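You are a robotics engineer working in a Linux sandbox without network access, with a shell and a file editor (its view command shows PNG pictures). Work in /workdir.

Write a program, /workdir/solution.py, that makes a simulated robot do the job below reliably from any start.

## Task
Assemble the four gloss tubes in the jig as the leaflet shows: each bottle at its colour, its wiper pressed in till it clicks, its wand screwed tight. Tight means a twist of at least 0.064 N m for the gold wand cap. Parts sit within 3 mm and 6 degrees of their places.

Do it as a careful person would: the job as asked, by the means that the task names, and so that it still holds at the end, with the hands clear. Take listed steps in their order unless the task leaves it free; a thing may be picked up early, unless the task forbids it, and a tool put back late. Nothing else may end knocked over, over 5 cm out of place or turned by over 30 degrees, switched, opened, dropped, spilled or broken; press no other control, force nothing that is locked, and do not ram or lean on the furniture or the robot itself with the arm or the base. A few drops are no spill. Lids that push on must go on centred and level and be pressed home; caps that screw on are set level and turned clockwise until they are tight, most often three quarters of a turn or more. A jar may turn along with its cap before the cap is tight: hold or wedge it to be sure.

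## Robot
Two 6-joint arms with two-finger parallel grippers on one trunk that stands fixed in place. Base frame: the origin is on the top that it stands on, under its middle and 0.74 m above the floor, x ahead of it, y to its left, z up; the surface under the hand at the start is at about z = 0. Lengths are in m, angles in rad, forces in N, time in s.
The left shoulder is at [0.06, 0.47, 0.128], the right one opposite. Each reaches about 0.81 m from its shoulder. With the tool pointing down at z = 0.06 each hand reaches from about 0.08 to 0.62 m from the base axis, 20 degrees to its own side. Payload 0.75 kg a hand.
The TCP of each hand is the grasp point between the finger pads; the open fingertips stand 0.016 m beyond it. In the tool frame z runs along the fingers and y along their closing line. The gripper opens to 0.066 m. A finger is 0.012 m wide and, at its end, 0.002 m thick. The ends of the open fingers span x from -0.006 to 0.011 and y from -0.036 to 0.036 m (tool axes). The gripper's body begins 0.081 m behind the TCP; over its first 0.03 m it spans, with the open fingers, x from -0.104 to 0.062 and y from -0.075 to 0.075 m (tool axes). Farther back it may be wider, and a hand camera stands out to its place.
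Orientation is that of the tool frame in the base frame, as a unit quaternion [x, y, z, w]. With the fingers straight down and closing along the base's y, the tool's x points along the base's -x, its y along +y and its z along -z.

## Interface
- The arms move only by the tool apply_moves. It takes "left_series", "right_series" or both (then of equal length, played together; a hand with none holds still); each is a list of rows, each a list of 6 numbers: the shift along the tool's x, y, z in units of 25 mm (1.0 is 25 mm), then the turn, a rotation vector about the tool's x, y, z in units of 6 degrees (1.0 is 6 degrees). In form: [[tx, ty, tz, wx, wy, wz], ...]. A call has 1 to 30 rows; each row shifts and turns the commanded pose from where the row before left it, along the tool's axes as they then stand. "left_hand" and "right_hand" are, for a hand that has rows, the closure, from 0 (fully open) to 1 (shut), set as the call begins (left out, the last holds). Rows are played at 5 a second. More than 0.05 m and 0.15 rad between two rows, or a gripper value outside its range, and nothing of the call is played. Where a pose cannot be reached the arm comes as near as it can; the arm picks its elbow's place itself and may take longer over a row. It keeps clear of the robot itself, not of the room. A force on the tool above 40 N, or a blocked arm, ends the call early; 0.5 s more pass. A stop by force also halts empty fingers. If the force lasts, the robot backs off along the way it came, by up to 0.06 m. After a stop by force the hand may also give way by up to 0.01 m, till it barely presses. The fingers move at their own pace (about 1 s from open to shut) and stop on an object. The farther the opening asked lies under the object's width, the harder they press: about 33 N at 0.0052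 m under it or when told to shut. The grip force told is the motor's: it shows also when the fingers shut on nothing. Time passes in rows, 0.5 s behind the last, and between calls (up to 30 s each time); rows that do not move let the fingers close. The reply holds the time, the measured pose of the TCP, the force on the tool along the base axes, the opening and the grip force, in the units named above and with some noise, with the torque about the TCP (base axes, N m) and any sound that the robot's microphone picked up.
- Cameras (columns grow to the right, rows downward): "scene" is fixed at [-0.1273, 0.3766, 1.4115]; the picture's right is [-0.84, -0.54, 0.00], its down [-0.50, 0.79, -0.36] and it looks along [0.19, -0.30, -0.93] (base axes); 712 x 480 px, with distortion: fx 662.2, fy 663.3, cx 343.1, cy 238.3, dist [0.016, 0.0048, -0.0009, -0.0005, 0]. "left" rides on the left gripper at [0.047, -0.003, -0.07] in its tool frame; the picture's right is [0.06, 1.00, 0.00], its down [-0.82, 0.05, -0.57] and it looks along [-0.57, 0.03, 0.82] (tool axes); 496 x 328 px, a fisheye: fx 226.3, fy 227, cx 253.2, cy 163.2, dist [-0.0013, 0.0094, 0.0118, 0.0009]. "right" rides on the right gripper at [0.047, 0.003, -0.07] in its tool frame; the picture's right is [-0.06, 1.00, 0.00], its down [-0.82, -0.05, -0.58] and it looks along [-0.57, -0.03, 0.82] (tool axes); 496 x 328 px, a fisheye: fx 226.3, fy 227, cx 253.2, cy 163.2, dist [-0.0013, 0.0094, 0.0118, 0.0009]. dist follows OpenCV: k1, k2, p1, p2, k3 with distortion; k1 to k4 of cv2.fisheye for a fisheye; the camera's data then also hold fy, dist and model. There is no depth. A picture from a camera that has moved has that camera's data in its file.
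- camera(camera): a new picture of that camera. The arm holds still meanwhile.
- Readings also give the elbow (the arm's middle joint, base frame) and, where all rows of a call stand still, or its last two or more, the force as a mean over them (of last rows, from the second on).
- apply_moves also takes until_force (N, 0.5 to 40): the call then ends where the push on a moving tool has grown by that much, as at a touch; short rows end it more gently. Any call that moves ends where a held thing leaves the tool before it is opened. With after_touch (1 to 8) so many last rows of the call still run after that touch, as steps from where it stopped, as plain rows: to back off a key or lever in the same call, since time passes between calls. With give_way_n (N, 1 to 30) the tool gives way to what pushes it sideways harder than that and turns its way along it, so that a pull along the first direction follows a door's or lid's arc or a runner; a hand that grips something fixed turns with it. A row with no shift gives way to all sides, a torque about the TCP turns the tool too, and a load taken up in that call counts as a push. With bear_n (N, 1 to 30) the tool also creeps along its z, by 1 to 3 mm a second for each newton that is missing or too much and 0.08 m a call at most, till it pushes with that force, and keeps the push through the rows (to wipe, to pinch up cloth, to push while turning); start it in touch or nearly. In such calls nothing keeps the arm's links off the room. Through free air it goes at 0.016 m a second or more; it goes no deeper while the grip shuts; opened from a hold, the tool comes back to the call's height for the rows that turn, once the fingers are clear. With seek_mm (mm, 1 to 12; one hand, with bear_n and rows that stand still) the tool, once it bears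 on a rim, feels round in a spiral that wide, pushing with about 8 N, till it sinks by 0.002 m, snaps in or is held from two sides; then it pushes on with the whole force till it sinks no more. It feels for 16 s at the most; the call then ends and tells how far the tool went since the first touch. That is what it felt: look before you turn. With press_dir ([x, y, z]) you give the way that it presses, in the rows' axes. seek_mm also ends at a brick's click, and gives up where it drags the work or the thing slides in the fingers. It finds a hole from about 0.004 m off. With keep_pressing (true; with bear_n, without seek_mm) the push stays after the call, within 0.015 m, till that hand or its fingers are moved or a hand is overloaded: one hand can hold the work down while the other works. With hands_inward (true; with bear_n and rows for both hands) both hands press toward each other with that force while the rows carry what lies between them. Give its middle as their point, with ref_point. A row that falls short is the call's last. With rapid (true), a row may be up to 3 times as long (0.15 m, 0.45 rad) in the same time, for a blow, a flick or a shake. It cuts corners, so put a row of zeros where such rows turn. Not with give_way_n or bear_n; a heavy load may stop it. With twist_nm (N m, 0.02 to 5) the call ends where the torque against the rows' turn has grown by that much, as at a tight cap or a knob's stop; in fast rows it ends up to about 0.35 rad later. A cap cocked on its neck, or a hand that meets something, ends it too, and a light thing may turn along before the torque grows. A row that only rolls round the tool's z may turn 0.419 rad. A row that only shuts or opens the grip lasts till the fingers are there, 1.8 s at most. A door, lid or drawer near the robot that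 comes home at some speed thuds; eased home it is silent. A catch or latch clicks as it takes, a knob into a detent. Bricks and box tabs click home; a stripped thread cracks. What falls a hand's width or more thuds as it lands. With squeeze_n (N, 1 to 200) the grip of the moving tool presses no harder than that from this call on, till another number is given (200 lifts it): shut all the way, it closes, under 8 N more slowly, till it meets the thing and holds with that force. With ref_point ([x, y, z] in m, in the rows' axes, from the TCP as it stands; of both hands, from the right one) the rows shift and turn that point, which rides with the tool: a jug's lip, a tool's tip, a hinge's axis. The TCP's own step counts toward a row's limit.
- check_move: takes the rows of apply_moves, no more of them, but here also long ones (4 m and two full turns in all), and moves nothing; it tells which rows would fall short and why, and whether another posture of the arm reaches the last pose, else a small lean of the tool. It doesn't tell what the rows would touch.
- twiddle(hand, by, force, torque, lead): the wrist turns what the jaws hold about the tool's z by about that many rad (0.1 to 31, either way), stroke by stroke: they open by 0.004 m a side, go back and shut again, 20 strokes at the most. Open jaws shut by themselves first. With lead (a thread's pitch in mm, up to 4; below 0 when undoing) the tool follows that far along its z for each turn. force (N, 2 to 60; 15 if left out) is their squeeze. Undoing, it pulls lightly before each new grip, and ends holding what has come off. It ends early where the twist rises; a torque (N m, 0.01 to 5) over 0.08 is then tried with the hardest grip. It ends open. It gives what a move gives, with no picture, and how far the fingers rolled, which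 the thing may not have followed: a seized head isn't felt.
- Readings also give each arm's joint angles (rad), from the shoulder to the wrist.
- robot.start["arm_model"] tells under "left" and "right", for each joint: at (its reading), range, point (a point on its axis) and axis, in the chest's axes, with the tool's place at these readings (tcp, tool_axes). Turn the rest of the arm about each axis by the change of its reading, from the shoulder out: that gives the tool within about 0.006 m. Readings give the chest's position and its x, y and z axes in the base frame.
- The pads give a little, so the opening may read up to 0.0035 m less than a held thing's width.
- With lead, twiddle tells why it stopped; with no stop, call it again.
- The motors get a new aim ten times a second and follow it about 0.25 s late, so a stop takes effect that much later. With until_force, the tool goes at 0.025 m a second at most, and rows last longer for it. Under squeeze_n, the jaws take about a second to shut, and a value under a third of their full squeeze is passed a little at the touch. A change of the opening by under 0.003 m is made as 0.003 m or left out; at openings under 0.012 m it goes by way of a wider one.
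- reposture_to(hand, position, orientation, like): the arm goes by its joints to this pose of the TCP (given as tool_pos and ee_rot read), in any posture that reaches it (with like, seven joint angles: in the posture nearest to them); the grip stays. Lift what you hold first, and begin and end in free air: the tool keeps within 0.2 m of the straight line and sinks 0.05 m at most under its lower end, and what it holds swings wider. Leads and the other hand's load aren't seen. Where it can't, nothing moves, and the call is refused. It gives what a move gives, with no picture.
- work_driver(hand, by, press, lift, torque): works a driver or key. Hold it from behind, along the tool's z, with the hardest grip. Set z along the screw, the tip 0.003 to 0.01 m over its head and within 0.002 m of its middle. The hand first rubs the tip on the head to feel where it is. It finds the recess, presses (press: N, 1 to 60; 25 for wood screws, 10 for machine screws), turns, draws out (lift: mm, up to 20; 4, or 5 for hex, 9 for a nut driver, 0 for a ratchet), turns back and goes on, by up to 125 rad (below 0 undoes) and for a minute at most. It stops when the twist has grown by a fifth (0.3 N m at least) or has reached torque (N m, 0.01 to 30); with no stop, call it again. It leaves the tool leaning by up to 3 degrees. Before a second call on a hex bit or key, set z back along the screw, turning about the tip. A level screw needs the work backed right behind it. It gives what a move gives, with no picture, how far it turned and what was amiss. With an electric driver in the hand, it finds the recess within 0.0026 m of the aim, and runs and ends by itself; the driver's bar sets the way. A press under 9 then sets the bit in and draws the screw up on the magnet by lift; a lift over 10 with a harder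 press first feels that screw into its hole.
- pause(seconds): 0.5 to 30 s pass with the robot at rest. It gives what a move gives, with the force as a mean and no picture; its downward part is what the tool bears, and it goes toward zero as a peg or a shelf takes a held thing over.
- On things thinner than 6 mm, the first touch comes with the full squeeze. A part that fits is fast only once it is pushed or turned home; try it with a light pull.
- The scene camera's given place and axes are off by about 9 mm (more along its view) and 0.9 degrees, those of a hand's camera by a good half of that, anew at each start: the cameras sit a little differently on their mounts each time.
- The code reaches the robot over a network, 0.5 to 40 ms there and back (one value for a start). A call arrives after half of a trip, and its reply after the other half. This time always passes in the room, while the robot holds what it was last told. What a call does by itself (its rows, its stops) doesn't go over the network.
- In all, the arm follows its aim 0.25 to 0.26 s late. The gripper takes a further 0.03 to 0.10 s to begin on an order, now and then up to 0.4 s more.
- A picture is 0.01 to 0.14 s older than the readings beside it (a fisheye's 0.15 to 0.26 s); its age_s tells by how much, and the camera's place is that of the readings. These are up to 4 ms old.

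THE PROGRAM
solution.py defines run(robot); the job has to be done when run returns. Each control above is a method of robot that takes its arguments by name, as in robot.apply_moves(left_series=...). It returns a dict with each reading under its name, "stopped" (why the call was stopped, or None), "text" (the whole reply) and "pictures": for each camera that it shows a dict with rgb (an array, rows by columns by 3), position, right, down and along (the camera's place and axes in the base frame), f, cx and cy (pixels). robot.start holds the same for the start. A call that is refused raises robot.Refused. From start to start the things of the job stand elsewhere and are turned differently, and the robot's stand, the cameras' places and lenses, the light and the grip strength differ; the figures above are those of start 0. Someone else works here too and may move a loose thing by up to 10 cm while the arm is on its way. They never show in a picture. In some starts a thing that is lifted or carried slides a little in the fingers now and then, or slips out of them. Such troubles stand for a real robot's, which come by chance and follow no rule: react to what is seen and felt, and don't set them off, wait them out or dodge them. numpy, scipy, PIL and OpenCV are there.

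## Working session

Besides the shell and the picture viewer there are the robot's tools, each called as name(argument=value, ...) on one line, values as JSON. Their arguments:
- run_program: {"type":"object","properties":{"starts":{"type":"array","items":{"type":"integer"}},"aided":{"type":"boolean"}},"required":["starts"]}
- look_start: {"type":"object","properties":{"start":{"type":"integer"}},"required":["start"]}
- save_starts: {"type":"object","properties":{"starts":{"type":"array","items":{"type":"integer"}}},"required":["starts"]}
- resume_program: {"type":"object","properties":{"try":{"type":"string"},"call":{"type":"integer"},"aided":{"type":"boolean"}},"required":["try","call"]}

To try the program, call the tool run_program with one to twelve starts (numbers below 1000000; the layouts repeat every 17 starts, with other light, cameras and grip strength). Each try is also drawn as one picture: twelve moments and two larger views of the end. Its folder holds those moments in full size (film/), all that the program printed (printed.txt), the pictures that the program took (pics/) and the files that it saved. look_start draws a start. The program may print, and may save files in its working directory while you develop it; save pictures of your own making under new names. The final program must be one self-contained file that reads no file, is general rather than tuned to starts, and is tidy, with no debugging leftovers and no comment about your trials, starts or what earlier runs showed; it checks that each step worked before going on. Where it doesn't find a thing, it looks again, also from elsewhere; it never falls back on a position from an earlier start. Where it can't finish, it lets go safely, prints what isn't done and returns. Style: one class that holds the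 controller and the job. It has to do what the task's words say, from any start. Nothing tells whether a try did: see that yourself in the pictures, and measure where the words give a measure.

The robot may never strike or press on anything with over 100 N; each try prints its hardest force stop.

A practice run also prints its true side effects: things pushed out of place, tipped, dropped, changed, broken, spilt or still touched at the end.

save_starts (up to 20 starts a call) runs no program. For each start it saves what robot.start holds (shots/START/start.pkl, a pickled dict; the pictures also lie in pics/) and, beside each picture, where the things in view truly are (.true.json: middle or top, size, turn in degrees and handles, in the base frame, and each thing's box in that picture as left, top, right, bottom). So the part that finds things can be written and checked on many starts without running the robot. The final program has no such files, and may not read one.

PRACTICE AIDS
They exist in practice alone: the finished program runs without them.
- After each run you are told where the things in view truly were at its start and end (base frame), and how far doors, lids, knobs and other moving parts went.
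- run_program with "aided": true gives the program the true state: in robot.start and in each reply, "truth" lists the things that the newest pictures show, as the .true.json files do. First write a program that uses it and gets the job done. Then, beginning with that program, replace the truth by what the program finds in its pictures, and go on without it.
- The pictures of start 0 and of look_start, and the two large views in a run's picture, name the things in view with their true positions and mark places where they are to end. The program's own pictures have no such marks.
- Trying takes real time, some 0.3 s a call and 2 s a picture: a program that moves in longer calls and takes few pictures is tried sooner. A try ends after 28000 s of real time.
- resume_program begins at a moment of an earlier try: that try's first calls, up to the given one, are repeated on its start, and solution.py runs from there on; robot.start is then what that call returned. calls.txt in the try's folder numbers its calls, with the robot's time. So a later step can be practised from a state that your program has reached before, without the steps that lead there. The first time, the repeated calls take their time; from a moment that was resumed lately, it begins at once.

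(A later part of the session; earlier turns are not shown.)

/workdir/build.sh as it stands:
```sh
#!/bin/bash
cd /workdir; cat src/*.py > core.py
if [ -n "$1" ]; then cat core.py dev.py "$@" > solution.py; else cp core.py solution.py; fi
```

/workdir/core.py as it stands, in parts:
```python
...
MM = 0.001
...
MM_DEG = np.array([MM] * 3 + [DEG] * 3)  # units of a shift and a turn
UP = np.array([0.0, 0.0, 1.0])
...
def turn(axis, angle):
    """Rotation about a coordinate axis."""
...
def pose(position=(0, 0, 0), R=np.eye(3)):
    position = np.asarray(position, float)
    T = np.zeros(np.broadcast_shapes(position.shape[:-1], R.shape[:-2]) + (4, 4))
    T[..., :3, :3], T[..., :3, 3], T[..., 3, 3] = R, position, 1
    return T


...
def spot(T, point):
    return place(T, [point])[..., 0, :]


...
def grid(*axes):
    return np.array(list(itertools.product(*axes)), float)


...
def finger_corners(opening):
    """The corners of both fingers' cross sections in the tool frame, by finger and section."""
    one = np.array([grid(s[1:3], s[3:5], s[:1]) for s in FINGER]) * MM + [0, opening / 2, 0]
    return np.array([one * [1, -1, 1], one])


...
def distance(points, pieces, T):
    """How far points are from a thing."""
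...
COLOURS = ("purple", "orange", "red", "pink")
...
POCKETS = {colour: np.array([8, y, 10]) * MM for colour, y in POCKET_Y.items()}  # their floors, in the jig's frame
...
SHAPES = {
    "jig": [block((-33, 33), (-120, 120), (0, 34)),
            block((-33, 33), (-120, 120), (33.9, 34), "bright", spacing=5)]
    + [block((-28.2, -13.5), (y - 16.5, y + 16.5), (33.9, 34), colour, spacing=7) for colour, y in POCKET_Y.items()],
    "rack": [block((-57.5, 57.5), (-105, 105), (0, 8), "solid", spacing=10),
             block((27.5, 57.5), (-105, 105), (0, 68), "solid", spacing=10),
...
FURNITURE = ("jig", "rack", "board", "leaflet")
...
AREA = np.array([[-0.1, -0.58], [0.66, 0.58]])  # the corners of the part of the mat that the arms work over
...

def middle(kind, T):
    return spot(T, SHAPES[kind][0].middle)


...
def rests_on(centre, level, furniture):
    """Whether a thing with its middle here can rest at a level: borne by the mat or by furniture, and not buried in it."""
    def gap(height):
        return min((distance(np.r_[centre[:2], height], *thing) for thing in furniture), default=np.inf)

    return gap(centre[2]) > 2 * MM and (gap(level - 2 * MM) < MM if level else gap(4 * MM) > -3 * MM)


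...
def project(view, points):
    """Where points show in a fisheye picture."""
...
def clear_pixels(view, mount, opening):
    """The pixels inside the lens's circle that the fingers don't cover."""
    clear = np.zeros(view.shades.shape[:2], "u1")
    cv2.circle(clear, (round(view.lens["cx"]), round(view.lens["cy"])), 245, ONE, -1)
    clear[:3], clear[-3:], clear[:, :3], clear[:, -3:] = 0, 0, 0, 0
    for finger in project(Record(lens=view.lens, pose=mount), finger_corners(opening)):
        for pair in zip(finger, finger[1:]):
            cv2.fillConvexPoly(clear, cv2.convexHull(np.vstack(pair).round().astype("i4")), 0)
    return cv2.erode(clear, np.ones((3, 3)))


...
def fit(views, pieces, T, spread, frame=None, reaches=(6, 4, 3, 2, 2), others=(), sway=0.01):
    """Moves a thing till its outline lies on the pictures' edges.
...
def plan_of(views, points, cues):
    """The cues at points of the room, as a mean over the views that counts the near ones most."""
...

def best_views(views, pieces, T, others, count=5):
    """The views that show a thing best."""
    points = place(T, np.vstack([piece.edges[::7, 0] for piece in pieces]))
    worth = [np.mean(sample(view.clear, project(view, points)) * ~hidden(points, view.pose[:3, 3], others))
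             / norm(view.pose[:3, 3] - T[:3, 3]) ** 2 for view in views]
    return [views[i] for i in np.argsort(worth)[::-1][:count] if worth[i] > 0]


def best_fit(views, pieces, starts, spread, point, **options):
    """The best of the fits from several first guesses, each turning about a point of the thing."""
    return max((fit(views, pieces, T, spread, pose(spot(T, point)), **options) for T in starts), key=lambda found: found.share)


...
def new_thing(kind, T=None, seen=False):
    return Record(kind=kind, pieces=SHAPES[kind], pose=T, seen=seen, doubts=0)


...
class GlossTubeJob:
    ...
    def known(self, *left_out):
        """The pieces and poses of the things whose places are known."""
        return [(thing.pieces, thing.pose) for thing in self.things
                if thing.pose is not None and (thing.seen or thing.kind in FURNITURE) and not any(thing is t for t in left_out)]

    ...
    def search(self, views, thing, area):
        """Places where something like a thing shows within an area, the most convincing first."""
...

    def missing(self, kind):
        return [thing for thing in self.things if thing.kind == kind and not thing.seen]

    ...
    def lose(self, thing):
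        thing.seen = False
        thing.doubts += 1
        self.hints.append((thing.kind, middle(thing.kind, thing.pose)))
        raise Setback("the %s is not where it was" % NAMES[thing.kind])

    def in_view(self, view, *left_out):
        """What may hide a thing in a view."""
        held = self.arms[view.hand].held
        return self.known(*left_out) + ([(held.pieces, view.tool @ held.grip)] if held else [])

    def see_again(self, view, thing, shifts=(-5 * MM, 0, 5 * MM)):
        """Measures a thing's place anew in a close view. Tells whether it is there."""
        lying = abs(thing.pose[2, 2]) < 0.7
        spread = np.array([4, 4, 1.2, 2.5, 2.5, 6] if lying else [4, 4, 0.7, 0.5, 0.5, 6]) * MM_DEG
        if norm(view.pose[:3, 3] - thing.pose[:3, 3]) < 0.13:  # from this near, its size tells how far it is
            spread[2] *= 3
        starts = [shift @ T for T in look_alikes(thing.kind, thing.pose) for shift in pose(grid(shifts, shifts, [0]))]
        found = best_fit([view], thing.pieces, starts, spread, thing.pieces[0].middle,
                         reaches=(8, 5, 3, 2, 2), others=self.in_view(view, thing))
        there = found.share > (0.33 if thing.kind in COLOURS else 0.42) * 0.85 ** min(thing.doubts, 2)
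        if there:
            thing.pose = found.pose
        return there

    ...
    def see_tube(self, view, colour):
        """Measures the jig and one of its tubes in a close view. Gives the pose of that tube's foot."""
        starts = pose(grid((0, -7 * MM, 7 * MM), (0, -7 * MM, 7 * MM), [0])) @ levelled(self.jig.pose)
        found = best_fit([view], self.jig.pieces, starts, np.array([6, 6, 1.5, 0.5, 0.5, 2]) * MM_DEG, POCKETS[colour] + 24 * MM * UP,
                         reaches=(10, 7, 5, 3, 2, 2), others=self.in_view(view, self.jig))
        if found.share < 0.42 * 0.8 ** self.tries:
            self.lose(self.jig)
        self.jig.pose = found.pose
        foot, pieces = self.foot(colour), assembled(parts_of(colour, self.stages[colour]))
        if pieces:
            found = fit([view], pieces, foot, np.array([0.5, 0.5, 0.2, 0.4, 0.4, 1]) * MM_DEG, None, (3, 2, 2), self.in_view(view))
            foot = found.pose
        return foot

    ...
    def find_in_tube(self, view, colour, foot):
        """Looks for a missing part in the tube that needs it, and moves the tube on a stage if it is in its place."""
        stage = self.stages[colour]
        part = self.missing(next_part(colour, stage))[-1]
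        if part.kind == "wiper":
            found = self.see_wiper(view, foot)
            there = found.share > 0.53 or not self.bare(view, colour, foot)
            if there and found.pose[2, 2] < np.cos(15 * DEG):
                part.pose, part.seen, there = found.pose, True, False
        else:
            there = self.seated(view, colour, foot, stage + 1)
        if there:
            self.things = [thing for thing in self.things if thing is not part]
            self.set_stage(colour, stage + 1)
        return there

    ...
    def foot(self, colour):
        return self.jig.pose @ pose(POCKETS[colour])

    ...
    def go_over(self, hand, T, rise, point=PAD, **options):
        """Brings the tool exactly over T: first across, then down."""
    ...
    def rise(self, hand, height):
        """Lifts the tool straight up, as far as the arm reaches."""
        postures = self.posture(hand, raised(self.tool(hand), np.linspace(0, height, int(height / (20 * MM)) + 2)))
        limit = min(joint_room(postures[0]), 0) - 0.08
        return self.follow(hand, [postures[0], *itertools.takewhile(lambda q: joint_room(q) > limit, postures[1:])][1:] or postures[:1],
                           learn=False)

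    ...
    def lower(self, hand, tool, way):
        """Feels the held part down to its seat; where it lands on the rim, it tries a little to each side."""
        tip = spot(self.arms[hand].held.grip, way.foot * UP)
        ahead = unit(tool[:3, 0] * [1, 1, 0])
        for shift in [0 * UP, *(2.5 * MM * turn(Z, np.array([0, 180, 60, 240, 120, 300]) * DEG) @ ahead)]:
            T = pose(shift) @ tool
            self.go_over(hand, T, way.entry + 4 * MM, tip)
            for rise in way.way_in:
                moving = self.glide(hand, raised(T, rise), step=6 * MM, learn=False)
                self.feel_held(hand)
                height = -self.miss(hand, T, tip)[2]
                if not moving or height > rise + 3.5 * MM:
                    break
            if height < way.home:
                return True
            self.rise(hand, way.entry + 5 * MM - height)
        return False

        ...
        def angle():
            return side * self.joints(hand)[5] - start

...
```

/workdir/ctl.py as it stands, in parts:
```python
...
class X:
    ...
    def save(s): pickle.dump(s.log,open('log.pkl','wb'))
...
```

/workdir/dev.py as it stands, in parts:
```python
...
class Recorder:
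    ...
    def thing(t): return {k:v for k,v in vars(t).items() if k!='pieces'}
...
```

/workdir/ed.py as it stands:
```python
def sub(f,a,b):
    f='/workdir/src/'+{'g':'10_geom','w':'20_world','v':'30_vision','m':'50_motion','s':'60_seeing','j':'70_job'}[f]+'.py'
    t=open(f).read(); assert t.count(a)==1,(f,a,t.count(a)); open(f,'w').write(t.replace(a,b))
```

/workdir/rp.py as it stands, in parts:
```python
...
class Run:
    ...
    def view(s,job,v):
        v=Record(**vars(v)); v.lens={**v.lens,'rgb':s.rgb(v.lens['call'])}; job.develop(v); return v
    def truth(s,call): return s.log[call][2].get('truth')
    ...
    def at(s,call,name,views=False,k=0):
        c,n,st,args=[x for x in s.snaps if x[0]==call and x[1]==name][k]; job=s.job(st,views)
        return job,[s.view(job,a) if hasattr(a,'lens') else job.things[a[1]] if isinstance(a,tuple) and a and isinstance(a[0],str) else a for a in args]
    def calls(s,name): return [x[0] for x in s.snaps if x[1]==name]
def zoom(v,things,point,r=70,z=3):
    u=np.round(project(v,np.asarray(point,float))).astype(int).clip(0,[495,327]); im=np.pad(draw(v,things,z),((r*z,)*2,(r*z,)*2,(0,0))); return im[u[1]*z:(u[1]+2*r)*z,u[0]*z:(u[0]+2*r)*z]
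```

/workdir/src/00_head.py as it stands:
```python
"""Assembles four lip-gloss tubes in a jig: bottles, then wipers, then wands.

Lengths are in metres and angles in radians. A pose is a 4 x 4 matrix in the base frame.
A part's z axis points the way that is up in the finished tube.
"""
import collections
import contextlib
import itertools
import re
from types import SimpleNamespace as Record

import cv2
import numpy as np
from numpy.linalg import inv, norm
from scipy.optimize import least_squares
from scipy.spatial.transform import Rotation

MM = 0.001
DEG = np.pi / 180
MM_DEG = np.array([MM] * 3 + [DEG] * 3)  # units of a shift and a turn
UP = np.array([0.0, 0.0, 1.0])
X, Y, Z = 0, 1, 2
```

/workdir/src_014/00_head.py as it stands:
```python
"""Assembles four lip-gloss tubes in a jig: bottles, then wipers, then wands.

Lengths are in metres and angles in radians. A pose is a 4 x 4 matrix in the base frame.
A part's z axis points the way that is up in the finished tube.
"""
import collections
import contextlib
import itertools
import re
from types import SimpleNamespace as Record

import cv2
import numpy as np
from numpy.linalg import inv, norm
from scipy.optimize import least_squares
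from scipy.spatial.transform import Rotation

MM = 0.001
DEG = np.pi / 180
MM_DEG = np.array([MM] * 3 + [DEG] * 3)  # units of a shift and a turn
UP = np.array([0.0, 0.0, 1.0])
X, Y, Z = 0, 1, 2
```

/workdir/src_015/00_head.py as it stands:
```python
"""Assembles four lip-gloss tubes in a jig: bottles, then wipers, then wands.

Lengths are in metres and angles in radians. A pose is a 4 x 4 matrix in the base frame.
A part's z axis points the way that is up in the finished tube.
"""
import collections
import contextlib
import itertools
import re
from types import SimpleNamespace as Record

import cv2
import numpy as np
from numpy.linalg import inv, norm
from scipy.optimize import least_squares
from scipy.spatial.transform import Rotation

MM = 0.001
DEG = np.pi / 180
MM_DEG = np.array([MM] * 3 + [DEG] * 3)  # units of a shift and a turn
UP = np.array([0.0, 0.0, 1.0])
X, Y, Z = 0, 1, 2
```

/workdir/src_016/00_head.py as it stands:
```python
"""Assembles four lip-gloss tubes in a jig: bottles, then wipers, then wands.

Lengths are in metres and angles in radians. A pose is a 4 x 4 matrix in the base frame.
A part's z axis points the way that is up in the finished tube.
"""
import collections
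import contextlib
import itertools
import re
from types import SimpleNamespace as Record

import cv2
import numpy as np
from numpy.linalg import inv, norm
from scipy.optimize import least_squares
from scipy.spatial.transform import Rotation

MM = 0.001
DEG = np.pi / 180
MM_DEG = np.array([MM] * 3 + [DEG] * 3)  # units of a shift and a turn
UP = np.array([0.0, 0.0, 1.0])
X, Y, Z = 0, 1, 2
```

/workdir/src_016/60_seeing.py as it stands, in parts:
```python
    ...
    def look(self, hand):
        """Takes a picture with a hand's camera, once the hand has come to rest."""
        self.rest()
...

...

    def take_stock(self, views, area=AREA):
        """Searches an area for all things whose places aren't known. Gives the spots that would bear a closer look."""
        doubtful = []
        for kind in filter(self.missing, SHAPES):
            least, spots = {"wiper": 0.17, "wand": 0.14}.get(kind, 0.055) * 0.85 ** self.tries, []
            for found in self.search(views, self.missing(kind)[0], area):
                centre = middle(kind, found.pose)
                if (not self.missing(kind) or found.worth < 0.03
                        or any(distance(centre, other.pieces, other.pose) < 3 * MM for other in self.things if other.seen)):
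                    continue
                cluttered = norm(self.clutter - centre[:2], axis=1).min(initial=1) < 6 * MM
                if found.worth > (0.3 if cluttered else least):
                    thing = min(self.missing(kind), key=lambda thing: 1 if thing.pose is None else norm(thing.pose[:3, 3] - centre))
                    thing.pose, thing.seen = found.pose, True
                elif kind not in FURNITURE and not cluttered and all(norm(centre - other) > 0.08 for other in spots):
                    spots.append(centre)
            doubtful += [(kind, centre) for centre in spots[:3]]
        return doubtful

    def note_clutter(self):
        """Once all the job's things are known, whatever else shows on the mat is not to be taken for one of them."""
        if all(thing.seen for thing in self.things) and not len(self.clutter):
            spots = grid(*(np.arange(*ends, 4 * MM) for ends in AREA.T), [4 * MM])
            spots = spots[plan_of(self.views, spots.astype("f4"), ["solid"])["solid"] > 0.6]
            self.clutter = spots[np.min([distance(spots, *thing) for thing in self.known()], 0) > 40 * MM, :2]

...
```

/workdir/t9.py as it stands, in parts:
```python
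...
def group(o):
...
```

View /workdir/viz/a.png

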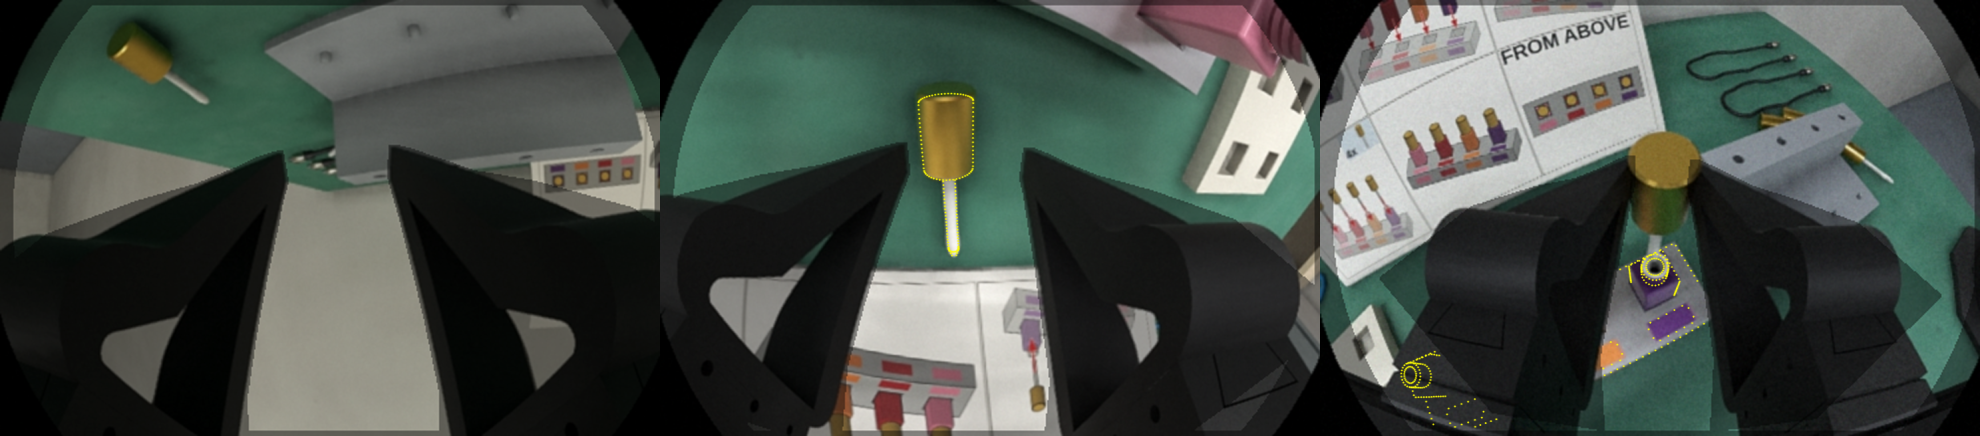

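```bash
cd /workdir; export OMP_NUM_THREADS=1; python - <<'E'
from ed import sub
sub('v','''    for finger in project(Record(lens=view.lens, pose=mount), finger_corners(opening)):
        for pair in zip(finger, finger[1:]):
''','''    height, width = clear.shape
    for finger, edge in zip(project(Record(lens=view.lens, pose=mount), finger_corners(opening)), (0, width)):
        for pair in zip(finger, [*finger[1:], [[edge, height], [edge, 0.62 * height]]]):
''')
E
./build.sh; cat > z3.py <<'E'
from rp import *
big=[]
for n,c in (('016_start34',283),('016_start42',565),('016_start41',443),('016_start35',403),('016_start39',553),('016_start36',0),('016_start42',551),('016_start38',0),('016_start43',0)):
    R=Run(n)
    if c:
        k='see_again' if c in R.calls('see_again') else 'see_tube'
        job,a=R.at(c,k); v=a[0]
    else:
        job,a=R.at(R.calls('advance')[0],'advance',views=True); v=job.views[3 if n[-1]!='8' else 12]
    im=np.clip((v.lens['rgb']/255.)**.5*255,0,255).astype('u1'); e=cv2.Canny(v.clear*3,50,100)>0; im[e]=[255,0,0]
    big.append(im)
Image.fromarray(np.vstack([np.hstack(big[i:i+3]) for i in (0,3,6)])).save('viz/a.png')
E
python z3.py
```

```text
(no output)
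```

View /workdir/viz/a.png

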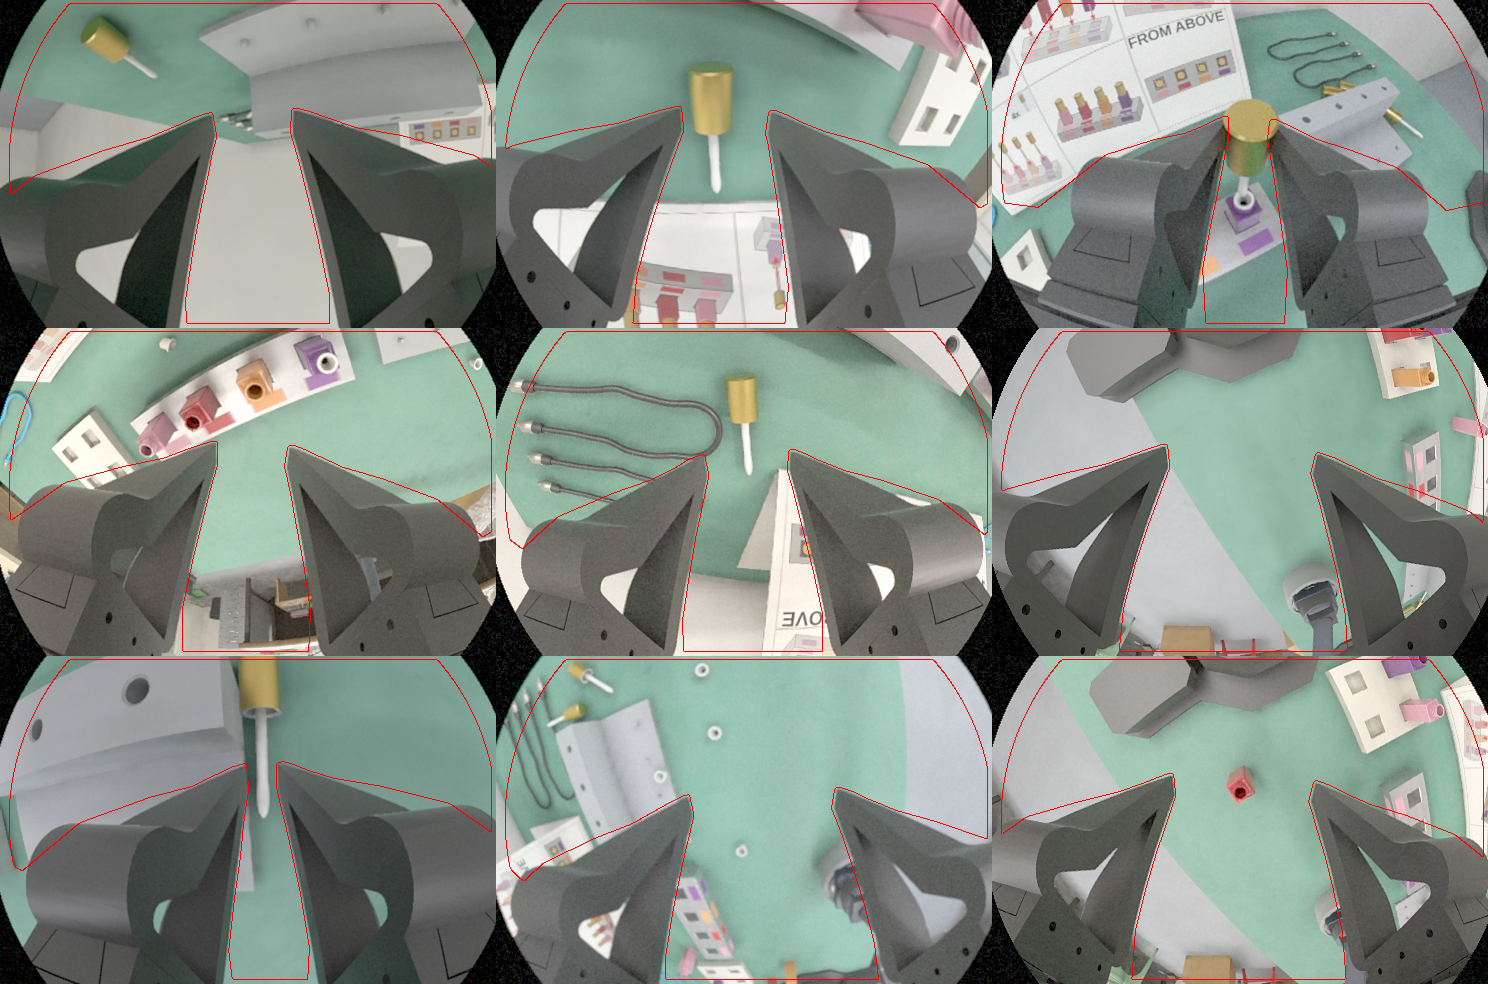

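```bash
cd /workdir; export OMP_NUM_THREADS=1; python - <<'E'
from ed import sub
sub('v','0.62 * height','0.55 * height')
E
./build.sh; cat > z7.py <<'E'
from rp import *
import sys
out=[]
for d in sorted(glob.glob('runs/016_start*')):
    R=Run(d.split('/')[1])
    for c,n,st,args in R.snaps:
        if n!='see_again' or st['things'][args[1][1]]['kind']!='wand' or len(args)<3 or len(args[2])!=3: continue
        job=R.job(st); v=R.view(job,args[0]); t=job.things[args[1][1]]
        tr=min((x for x in R.truth(c) if 'wand cap' in x['name']),key=lambda x:norm(x['centre']-spot(t.pose,[0,0,-.0125])))
        row=[(spot(t.pose,[0,0,-.0125])-tr['centre'])[2]*1e3]
        for sz,st_ in ((3.6,2.5),(1.2,2.5),(.6,2.5),(.3,2.5),(.3,1.2)):
            f=best_fit([v],t.pieces,[t.pose],np.array([4,4,sz,st_,st_,6])*MM_DEG,t.pieces[0].middle,reaches=(8,5,3,2,2),others=job.in_view(v,t))
            row+=[(spot(f.pose,[0,0,-.0125])-tr['centre'])[2]*1e3,f.share*100]
        out.append(row)
        if abs(row[1])>2.4: print(d[-2:],c,np.round(row,1),tr['centre'][2],tr['tilt'])
A=np.array(out); print(len(A),np.sqrt((A**2).mean(0)),np.abs(A).max(0))
E
timeout 550 python z7.py
```

```text
37 994 [-56.  -55.9  24.  -55.9  26.2 -55.9  27.6 -55.9  24.3 -55.9  25.5] 0.067 0
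40 537 [ 0.4  3.1 74.2  0.8 68.3  0.9 69.   0.9 67.5  0.5 68.2] 0.01 88
41 561 [-0.2 -3.8 79.9 -1.1 74.8 -0.1 69.8 -0.3 70.5 -0.3 71.2] 0.011 90
42 551 [-0.2 -6.2 65.3 -1.2 61.2 -0.9 62.1 -1.  62.1 -0.3 58.7] 0.011 90
42 640 [-8.9 -6.3 89.3 -7.5 89.2 -7.8 89.2 -7.8 89.2 -8.2 89.3] 0.01 88
60 [ 7.36  7.4  84.39  7.32 84.26  7.32 83.49  7.32 83.33  7.34 82.92] [55.98 55.88 96.58 55.87 96.6  55.89 96.62 55.89 95.27 55.94 95.24]
```

```bash
cd /workdir; export OMP_NUM_THREADS=1; python - <<'E'
from ed import sub
sub('w','''(gap(level - 2 * MM) < MM if level''','''(gap(level - 2 * MM) < 5 * MM if level''')
sub('s','''        if norm(view.pose[:3, 3] - thing.pose[:3, 3]) < 0.13:  # from this near, its size tells how far it is
            spread[2] *= 3
''','''        if norm(view.pose[:3, 3] - thing.pose[:3, 3]) < 0.13 and thing.kind != "wand":
            spread[2] *= 3  # from this near, its size tells how far it is, but for a cap's mirroring rim
''')
sub('s','''        """Measures a thing's place anew in a close view. Tells whether it is there."""''','''        """Measures a thing's place anew in a close view. Tells whether it is there, or may be for all that the view shows."""''')
sub('s','''        there = found.share > (0.33 if thing.kind in COLOURS else 0.42) * 0.85 ** min(thing.doubts, 2)
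        if there:
''','''        if found.shown < 20:
            return True
        there = found.share > {"wiper": 0.42, "wand": 0.54}.get(thing.kind, 0.33) * 0.9 ** min(thing.doubts, 2)
        if there:
''')
sub('s','''        found = best_fit([view], self.jig.pieces, starts, np.array([6, 6, 1.5, 0.5, 0.5, 2]) * MM_DEG, POCKETS[colour] + 24 * MM * UP,
                         reaches=(10, 7, 5, 3, 2, 2), others=self.in_view(view, self.jig))
        if found.share < 0.42 * 0.8 ** self.tries:
            self.lose(self.jig)
''','''        point, others = POCKETS[colour] + 24 * MM * UP, self.in_view(view, self.jig)
        near = best_fit([view], self.jig.pieces, starts[:1], np.array([2, 2, 1.5, 0.5, 0.5, 1]) * MM_DEG, point, others=others)
        found = best_fit([view], self.jig.pieces, starts, np.array([6, 6, 1.5, 0.5, 0.5, 2]) * MM_DEG, point, others=others,
                         reaches=(10, 7, 5, 3, 2, 2))
        if found.share < near.share + 10 / (near.shown + 5):  # too little shows to tell that it stands elsewhere
            found = near
        if found.share < 0.42 * 0.8 ** self.tries - 8 / (found.shown + 5):
            self.lose(self.jig)
''')
sub('s','found.share > 0.53 or','found.share > 0.65 or')
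sub('j','''            self.go_over(hand, T, way.entry + 4 * MM, tip)
''','''            self.go_over(hand, T, way.entry + 7 * MM, tip)
            self.go_over(hand, T, way.entry + 2 * MM, tip, slack=(1.1 * MM, 2 * MM), tries=3)
''')
sub('j','self.rise(hand, way.entry + 5 * MM - height)','self.rise(hand, way.entry + 7 * MM - height)')
E
./build.sh; cat > z8.py <<'E'
from rp import *
import sys,core
out=[]
for d in sorted(glob.glob('runs/016_start*'))[int(sys.argv[1])::2]:
    R=Run(d.split('/')[1]); L={}
    import re
    for l in open(d+'/dev.txt'):
        m=re.search(r'see_tube \w+ err \[([^\]]*)\].* sh (\S+)/(\d+) last',l)
        if m: L[int(l.split()[0])]=([float(x) for x in m.group(1).split()],float(m.group(2)),int(m.group(3)))
    for c,n,st,args in R.snaps:
        if n!='see_tube' or (c in L and L[c][2]>170): continue
        job=R.job(st); v=R.view(job,args[0]); col=args[1]; before=job.foot(col)
        try: foot=job.see_tube(v,col)
        except Setback as e: print(d[-2:],c,'LOST'); continue
        tr=[t for t in R.truth(c) if col+' gloss' in t['name']]
        if not job.stages[col] or not tr: continue
        e=(spot(foot,[0,0,.0365])-tr[0]['centre'])*1e3; e0=(spot(before,[0,0,.0365])-tr[0]['centre'])*1e3
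        old=np.array(L[c][0]) if c in L else e*np.nan
        out.append(norm(e-old))
        if not norm(e-old)<.9: print(d[-2:],c,col,'before',e0,'old',old,'new',e,L.get(c,[0,0,0])[1:])
print(len(out))
E
timeout 550 python z8.py 0 > /tmp/a.txt & timeout 550 python z8.py 1 > /tmp/b.txt; wait; cat /tmp/a.txt /tmp/b.txt; nproc
```

```text
34 345 pink before [ 4.44 -0.43 -0.37] old [ 4.4 -5.4 -0.4] new [ 4.35 -0.74 -0.29] (0.51, 54)
34 353 pink before [ 4.58 -0.22 -0.44] old [ 4.4  8.7 -0.6] new [ 4.36 -0.83 -0.34] (0.47, 44)
34 422 pink before [ 4.52 -0.22 -0.26] old [ 4.6 -1.6 -0.6] new [ 4.32 -0.18 -0.95] (0.51, 46)
57
41 443 purple before [ 8.18 -0.39 -0.86] old [nan nan nan] new [ 8.57 -0.95 -0.21] [0, 0]
50
1
```

```bash
cd /workdir; export OMP_NUM_THREADS=1; python - <<'E'
from ed import sub
sub('v','''def best_views(''','''def blobs(views, cue, area, count):
    """The points over an area at which the views agree best that there is much of a colour."""
    axes = [np.arange(*ends, 5 * MM) for ends in (*area.T, (10 * MM, 100 * MM))]
    points = np.stack(np.meshgrid(*axes, indexing="ij"), -1).astype("f4")
    amount = gaussian_filter(np.nan_to_num([plan_of(views, row, [cue])[cue] for row in points]), 1.2)
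    peaks = np.argwhere((amount == maximum_filter(amount, 7)) & (amount > 0.25))
    return [(amount[peak], points[peak]) for peak in sorted(map(tuple, peaks), key=lambda peak: -amount[peak])[:count]]


def best_views(''')
sub('w','''def middle(kind, T):''','''def tumbled(kind):
    """Poses all round, with a part's main piece on the origin."""
    tilts, turns, rolls = grid(range(18, 180, 36), range(0, 360, 30), (0, 45) if kind in COLOURS else [0]).T * DEG
    return pose(R=turn(Z, turns) @ turn(Y, tilts) @ turn(Z, rolls)) @ pose(-SHAPES[kind][0].middle)


def middle(kind, T):''')
sub('s','''    def missing(self, kind):''','''    def rummage(self, views, thing, area):
        """Places where a part that has a colour of its own shows, propped up at whatever angle."""
        main, others, places = thing.pieces[0], self.known(), []
        for amount, centre in blobs(views, main.cue, area, 30):
            if len(places) < 3 and min(distance(centre, *other) for other in others) > 4 * MM:
                best = best_views(views, thing.pieces, pose(centre - main.middle), others, 3)
                starts, spread = pose(centre) @ tumbled(thing.kind), np.array([6, 6, 8, 15, 15, 15]) * MM_DEG
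                for reaches in ((8, 5, 3), (5, 3, 2, 2)) if best else ():
                    found = best_fit(best, thing.pieces, starts, spread, main.middle, reaches=reaches, others=others, sway=1)
                    starts = [found.pose]
                places += [Record(pose=found.pose, worth=found.share ** 2 * amount / 2)] if best else []
        return sorted(places, key=lambda found: -found.worth)

    def missing(self, kind):''')
t=open('src/00_head.py').read().replace('from scipy.optimize','from scipy.ndimage import gaussian_filter, maximum_filter\nfrom scipy.optimize'); open('src/00_head.py','w').write(t)
E
./build.sh; cat > z9.py <<'E'
from rp import *
import time,sys
for name in sys.argv[1:]:
    R=Run(name); job,_=R.at(R.calls('advance')[0],'advance',views=True)
    for kind in ('wand','red'):
        keep=[t for t in job.things if t.kind==kind and t.seen]
        for t in keep: t.seen=False
        t0=time.time(); B=blobs(job.views,SHAPES[kind][0].cue,AREA,30); t1=time.time()
        print(name,kind,'%.0fs'%(t1-t0),[(round(float(a),2),np.round(c*1e3).astype(int).tolist(),int(1e3*min(distance(c,*o) for o in job.known()))) for a,c in B[:9]])
        P=job.rummage(job.views,new_thing(kind),AREA)
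        for p in P:
            c=middle(kind,p.pose); t=min(keep,key=lambda t:norm(middle(kind,t.pose)-c))
            print('    worth %.2f'%p.worth,c*1e3,'off',(c-middle(kind,t.pose))*1e3,'ang %.0f'%np.degrees(np.arccos(np.clip(p.pose[:3,2]@t.pose[:3,2],-1,1))),'tilt %.0f'%np.degrees(np.arccos(p.pose[2,2])))
        print('    %.0fs'%(time.time()-t1))
        for t in keep: t.seen=True
E
timeout 550 python z9.py 016_start37 016_start41 016_start34
```

```text
016_start37 wand 5s [(0.9, [385, 95, 10], 61), (0.86, [385, -385, 10], 88), (0.83, [350, -130, 85], 17), (0.76, [390, -275, 10], 42), (0.59, [380, -405, 95], 108), (0.47, [590, 195, 10], -9), (0.44, [575, 165, 10], -9), (0.36, [495, 95, 95], 4), (0.35, [360, -355, 95], 58)]
    worth 0.34 [ 382.89 -384.26   11.27] off [-0.32 -0.1   0.27] ang 5 tilt 95
    worth 0.32 [ 350.92 -133.18   84.47] off [-35.22 143.46  73.47] ang 88 tilt 4
    worth 0.23 [380.47  97.07  11.74] off [0.41 1.25 0.74] ang 2 tilt 89
    11s
016_start37 red 3s [(0.74, [250, 465, 10], 83), (0.71, [250, 100, 30], -4), (0.67, [245, 465, 60], 94), (0.42, [480, 70, 70], 1), (0.26, [445, -55, 50], 0)]
    worth 0.20 [250.51 466.8   31.84] off [-0.23 -0.15  0.84] ang 179 tilt 179
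    worth 0.19 [250.28 466.58  32.92] off [-0.46 -0.37  1.92] ang 179 tilt 179
    15s
016_start41 wand 4s [(0.84, [365, -375, 10], 22), (0.81, [400, -15, 10], 43), (0.75, [445, -290, 10], 43), (0.71, [445, -325, 10], 43), (0.48, [360, -395, 95], 51), (0.42, [400, -290, 95], 26), (0.4, [345, -350, 90], 34), (0.37, [530, 85, 95], 2), (0.35, [625, 220, 50], -36)]
    worth 0.26 [ 359.92 -372.95    9.96] off [-0.32 -0.05 -1.04] ang 2 tilt 92
    worth 0.24 [400.73 -17.62   8.81] off [ 0.13  0.45 -2.19] ang 0 tilt 90
    worth 0.21 [ 435.67 -284.87   28.24] off [-7.71  1.47 17.24] ang 1 tilt 91
    11s
016_start41 red 3s [(0.81, [155, 330, 40], 139), (0.7, [305, 50, 25], -8), (0.42, [520, 60, 70], 0)]
    worth 0.32 [157.85 331.6   30.72] off [-0.38 -0.61 -0.28] ang 180 tilt 180
    10s
016_start34 wand 5s [(0.88, [230, -400, 10], 69), (0.85, [435, 20, 10], 56), (0.85, [435, -370, 10], 41), (0.65, [425, -140, 10], 27), (0.53, [405, -350, 70], 8), (0.5, [410, -390, 95], 47), (0.37, [610, 175, 10], -9), (0.34, [540, 55, 95], 1), (0.34, [630, -35, 25], -25)]
    worth 0.34 [ 228.53 -399.43   10.71] off [-0.15 -0.25 -0.29] ang 3 tilt 87
    worth 0.32 [435.38  18.83  12.33] off [-1.21 -0.06  1.33] ang 4 tilt 86
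    worth 0.31 [ 430.95 -369.1     7.86] off [ 0.62  0.14 -3.14] ang 2 tilt 92
    16s
016_start34 red 4s [(0.87, [240, 380, 45], 82), (0.72, [300, 50, 35], 1), (0.42, [525, 30, 70], 3), (0.25, [525, -105, 50], 0)]
    worth 0.23 [241.84 377.9   31.06] off [0.37 0.07 0.06] ang 179 tilt 179
    9s
```

```bash
cd /workdir; export OMP_NUM_THREADS=1; python - <<'E'
from ed import sub
t=open('src/60_seeing.py').read(); a=t.index('    def rummage'); b=t.index('    def missing')
sub('s',t[a:b],'''    def rummage(self, views, thing, area):
        """Places where a part that has a colour of its own shows, propped up at whatever angle."""
        main, others, spread = thing.pieces[0], self.known(), np.array([6, 6, 8, 15, 15, 15]) * MM_DEG
        spots = [blob for blob in blobs(views, main.cue, area) if min(distance(blob[1], *other) for other in others) > 4 * MM]
        for amount, centre in spots[:3]:
            best = best_views(views, thing.pieces, pose(centre - main.middle), others)
            if len(best) > 1:
                fits = [fit(best[:3], thing.pieces, T, spread, pose(centre), (8, 5, 3), others, 1)
                        for T in pose(centre) @ tumbled(thing.kind)]
                rough = max(fits, key=lambda found: found.shown * (found.share - 1 / 3))
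                found = fit(best, thing.pieces, rough.pose, spread, pose(centre), (5, 3, 2, 2), others, 1)
                yield Record(pose=found.pose, worth=found.share ** 2 * amount / 2)

''')
sub('v','def blobs(views, cue, area, count):','def blobs(views, cue, area):')
sub('v','-amount[peak])[:count]]','-amount[peak])]')
E
./build.sh; cat > z9.py <<'E'
from rp import *
import time,sys
for name in sys.argv[1:]:
    R=Run(name); job,_=R.at(R.calls('advance')[0],'advance',views=True)
    for kind in ('wand','red','orange','pink','purple'):
        keep=[t for t in job.things if t.kind==kind and t.seen]
        for t in keep: t.seen=False
        for p in job.rummage(job.views,new_thing(kind),AREA):
            c=middle(kind,p.pose); t=min(keep,key=lambda t:norm(middle(kind,t.pose)-c)); t.seen=True
            print(name[-2:],kind,'worth %.2f'%p.worth,c*1e3,'off',(c-middle(kind,t.pose))*1e3,'ang %.0f'%np.degrees(np.arccos(np.clip(p.pose[:3,2]@t.pose[:3,2],-1,1))),'tilt %.0f'%np.degrees(np.arccos(p.pose[2,2])))
            if kind!='wand': break
        for t in keep: t.seen=True
        print('     false',kind,[(round(float(p.worth),2),np.round(middle(kind,p.pose)*1e3).tolist()) for p in job.rummage(job.views,new_thing(kind),AREA)],flush=True)
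E
timeout 570 python z9.py 016_start41 016_start34 016_start43
```

```text
41 wand worth 0.25 [ 359.53 -373.07   11.23] off [-0.71 -0.18  0.23] ang 1 tilt 91
41 wand worth 0.23 [400.38 -17.79   9.75] off [-0.22  0.28 -1.25] ang 1 tilt 89
41 wand worth 0.16 [ 437.93 -285.52   25.76] off [-5.44  0.82 14.76] ang 6 tilt 86
     false wand [(0.01, [366.0, -389.0, 79.0]), (0.01, [408.0, -289.0, 83.0]), (0.01, [355.0, -364.0, 31.0])]
41 red worth 0.20 [158.3  332.18  31.36] off [ 0.07 -0.03  0.36] ang 1 tilt 1
     false red []
41 orange worth 0.28 [190.73 164.17  30.93] off [ 0.01 -0.05 -0.07] ang 179 tilt 179
     false orange [(0.05, [-44.0, 24.0, 108.0]), (0.0, [301.0, -581.0, 98.0]), (0.1, [526.0, -105.0, 50.0])]
41 pink worth 0.20 [398.83 221.12  41.54] off [-0.51 -0.06  4.54] ang 178 tilt 178
     false pink [(0.0, [436.0, 282.0, -6.0])]
41 purple worth 0.23 [379.3  281.52  38.52] off [ 0.   -0.27  1.52] ang 1 tilt 1
     false purple []
34 wand worth 0.31 [ 228.69 -399.53    8.46] off [ 0.02 -0.35 -2.54] ang 0 tilt 90
34 wand worth 0.30 [436.33  18.91  11.24] off [-0.27  0.01  0.24] ang 1 tilt 89
34 wand worth 0.32 [ 430.93 -369.35    8.22] off [ 0.61 -0.11 -2.78] ang 1 tilt 91
     false wand [(0.01, [409.0, -356.0, 55.0]), (0.01, [408.0, -393.0, 92.0]), (0.03, [-41.0, 38.0, 103.0])]
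34 red worth 0.22 [241.53 377.85  30.86] off [ 0.06  0.02 -0.14] ang 1 tilt 1
     false red []
34 orange worth 0.22 [126.   184.78  32.78] off [ 0.04 -0.2   1.78] ang 180 tilt 180
     false orange [(0.07, [-40.0, 28.0, 113.0]), (0.01, [304.0, -583.0, 98.0]), (0.02, [121.0, 192.0, 88.0])]
34 pink worth 0.27 [387.06 234.88  38.01] off [0.27 0.   1.01] ang 179 tilt 179
     false pink [(0.01, [431.0, 300.0, -2.0])]
34 purple worth 0.24 [382.46 299.16  37.9 ] off [-0.09  0.79  0.9 ] ang 1 tilt 1
     false purple []
43 wand worth 0.22 [ 291.96 -186.84   10.78] off [-0.03 -0.24 -0.22] ang 0 tilt 90
43 wand worth 0.25 [309.19 -75.75  10.62] off [ 0.03 -0.37 -0.38] ang 1 tilt 91
43 wand worth 0.19 [ 262.89 -294.63   10.41] off [ 0.03  0.29 -0.59] ang 0 tilt 90
     false wand [(0.01, [300.0, -195.0, 93.0]), (0.01, [171.0, -234.0, 52.0]), (0.01, [240.0, -211.0, 94.0])]
43 red worth 0.12 [-33.59 304.59  39.31] off [1.29 0.86 8.31] ang 175 tilt 175
     false red []
43 orange worth 0.25 [ 55.53 178.68  30.96] off [ 0.02  0.04 -0.04] ang 180 tilt 180
     false orange [(0.07, [-33.0, 305.0, 39.0]), (0.0, [340.0, 23.0, 92.0])]
43 pink worth 0.24 [223.86 281.36  36.94] off [ 0.15  0.13 -0.06] ang 178 tilt 178
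     false pink [(0.0, [220.0, 225.0, 100.0])]
43 purple worth 0.19 [223.54 343.88  37.53] off [ 0.12 -0.48  0.53] ang 1 tilt 1
     false purple []
```

```bash
cd /workdir; export OMP_NUM_THREADS=1; python - <<'E'
from ed import sub
sub('w','''    tilts, turns, rolls = grid(range(18, 180, 36), range(0, 360, 30), (0, 45) if kind in COLOURS else [0]).T * DEG
''','''    steepest, rolls = (126, (0, 45)) if kind in COLOURS else (162, [0])
    tilts, turns, rolls = grid(range(18, steepest + 1, 36), range(0, 360, 30), rolls).T * DEG
''')
sub('s','''                yield Record(pose=found.pose, worth=found.share ** 2 * amount / 2)
''','''                if found.share ** 2 * amount > 0.28:
                    yield Record(pose=found.pose, worth=found.share ** 2 * amount / 2)
''')
t=open('src/60_seeing.py').read(); a=t.index('    def take_stock'); b=t.index('    def note_clutter')
sub('s',t[a:b],'''    def sightings(self, views, kind, area):
        """Places where a missing thing of a kind may be, for as long as one is missing."""
        searches = [self.search, self.rummage] if kind in ("wand", *COLOURS) else [self.search]
        for found in (found for search in searches for found in search(views, self.missing(kind)[0], area)):
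            centre = middle(kind, found.pose)
            if found.worth > 0.03 and all(distance(centre, other.pieces, other.pose) > 3 * MM for other in self.things if other.seen):
                yield found, centre
            if not self.missing(kind):
                return

    def take_stock(self, views, area=AREA):
        """Searches an area for all things whose places aren't known. Gives the spots that would bear a closer look."""
        doubtful = []
        for kind in filter(self.missing, SHAPES):
            least, spots = {"wiper": 0.17, "wand": 0.14}.get(kind, 0.055) * 0.85 ** min(self.tries, 3), []
            for found, centre in self.sightings(views, kind, area):
                cluttered = norm(self.clutter - centre[:2], axis=1).min(initial=1) < 6 * MM
                if found.worth > (0.3 if cluttered else least):
                    thing = min(self.missing(kind), key=lambda thing: 1 if thing.pose is None else norm(thing.pose[:3, 3] - centre))
                    thing.pose, thing.seen = found.pose, True
                elif kind not in FURNITURE and not cluttered and all(norm(centre - other) > 0.08 for other in spots):
                    spots.append(centre)
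            doubtful += [(kind, centre) for centre in spots[:3]]
        return doubtful

''')
E
sed -i 's/def sightings(self/def candidates(self/; s/in self.sightings(views/in self.candidates(views/' src/60_seeing.py
./build.sh; cat > z10.py <<'E'
from rp import *
import time,sys,core
for name,c in (('016_start37',94),('016_start35',421),('016_start43',None)):
    R=Run(name); c=c or R.calls('take_stock')[0]; job,a=R.at(c,'take_stock',views=True); t0=time.time()
    print(name,[t.kind for t in job.things if not t.seen])
    h=job.take_stock(job.views if len(a)==1 else job.views[-3:],*a[1:]); print([(t.kind,t.seen and np.round(middle(t.kind,t.pose)*1e3).tolist()) for t in job.things],h,time.time()-t0)
    if name[-2:]=='35':
        thing=new_thing('wiper'); V=job.views[-3:]
        print([(round(float(p.worth),2),np.round(middle('wiper',p.pose)*1e3).tolist()) for p in job.search(V,thing,a[1])[:8]])
        Image.fromarray(np.hstack([zoom(v,[],[.348,.111,.006],60,3) for v in V])).save('viz/a.png')
E
timeout 570 python z10.py
```

```text
016_start37 ['rack', 'board', 'leaflet', 'purple', 'orange', 'red', 'pink', 'wiper', 'wand', 'wiper', 'wand', 'wiper', 'wand', 'wiper', 'wand']
[('jig', [270.0, 71.0, 17.0]), ('rack', [290.0, -200.0, 4.0]), ('board', [287.0, 324.0, 8.0]), ('leaflet', [537.0, 46.0, 132.0]), ('purple', [317.0, 358.0, 37.0]), ('orange', [258.0, 290.0, 37.0]), ('red', [251.0, 467.0, 31.0]), ('pink', [386.0, 365.0, 31.0]), ('wiper', [166.0, -46.0, 6.0]), ('wand', [352.0, -133.0, 84.0]), ('wiper', [153.0, -283.0, 6.0]), ('wand', [383.0, -384.0, 11.0]), ('wiper', [148.0, -174.0, 6.0]), ('wand', [380.0, 96.0, 11.0]), ('wiper', [255.0, -278.0, 14.0]), ('wand', [386.0, -277.0, 11.0])] [] 45.14530968666077
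016_start35 ['wiper']
[('jig', [267.0, 75.0, 17.0]), ('rack', [290.0, -196.0, 4.0]), ('board', [285.0, 319.0, 8.0]), ('leaflet', [518.0, 77.0, 132.0]), ('wand', [357.0, -6.0, 11.0]), ('wiper', [199.0, -236.0, 6.0]), ('wand', [381.0, -251.0, 11.0]), ('wiper', [212.0, -332.0, 6.0]), ('wand', [390.0, -301.0, 11.0]), ('wand', [392.0, -172.0, 11.0]), ('wiper', False)] [('wiper', array([0.29, 0.18, 0.04])), ('wiper', array([ 0.24, -0.04,  0.04])), ('wiper', array([ 0.33, -0.09,  0.07]))] 4.534183025360107
[(0.19, [303.0, -44.0, 7.0]), (0.09, [295.0, 180.0, 41.0]), (0.08, [242.0, -39.0, 41.0]), (0.07, [364.0, 1.0, 7.0]), (0.06, [243.0, -93.0, 15.0]), (0.06, [357.0, -20.0, 7.0]), (0.06, [270.0, 189.0, 41.0]), (0.06, [357.0, 3.0, 7.0])]
016_start43 ['rack', 'board', 'leaflet', 'purple', 'orange', 'red', 'pink', 'wiper', 'wand', 'wiper', 'wand', 'wiper', 'wand', 'wiper', 'wand']
[('jig', [171.0, 74.0, 17.0]), ('rack', [178.0, -199.0, 4.0]), ('board', [191.0, 313.0, 8.0]), ('leaflet', [422.0, 77.0, 132.0]), ('purple', [223.0, 344.0, 37.0]), ('orange', [56.0, 179.0, 31.0]), ('red', [-35.0, 304.0, 31.0]), ('pink', [224.0, 281.0, 37.0]), ('wiper', [88.0, -290.0, 6.0]), ('wand', [309.0, -75.0, 11.0]), ('wiper', [20.0, -281.0, 6.0]), ('wand', [292.0, -187.0, 11.0]), ('wiper', [120.0, -332.0, 6.0]), ('wand', [180.0, -233.0, 19.0]), ('wiper', [184.0, -148.0, 14.0]), ('wand', [263.0, -294.0, 11.0])] [] 47.37240529060364
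```

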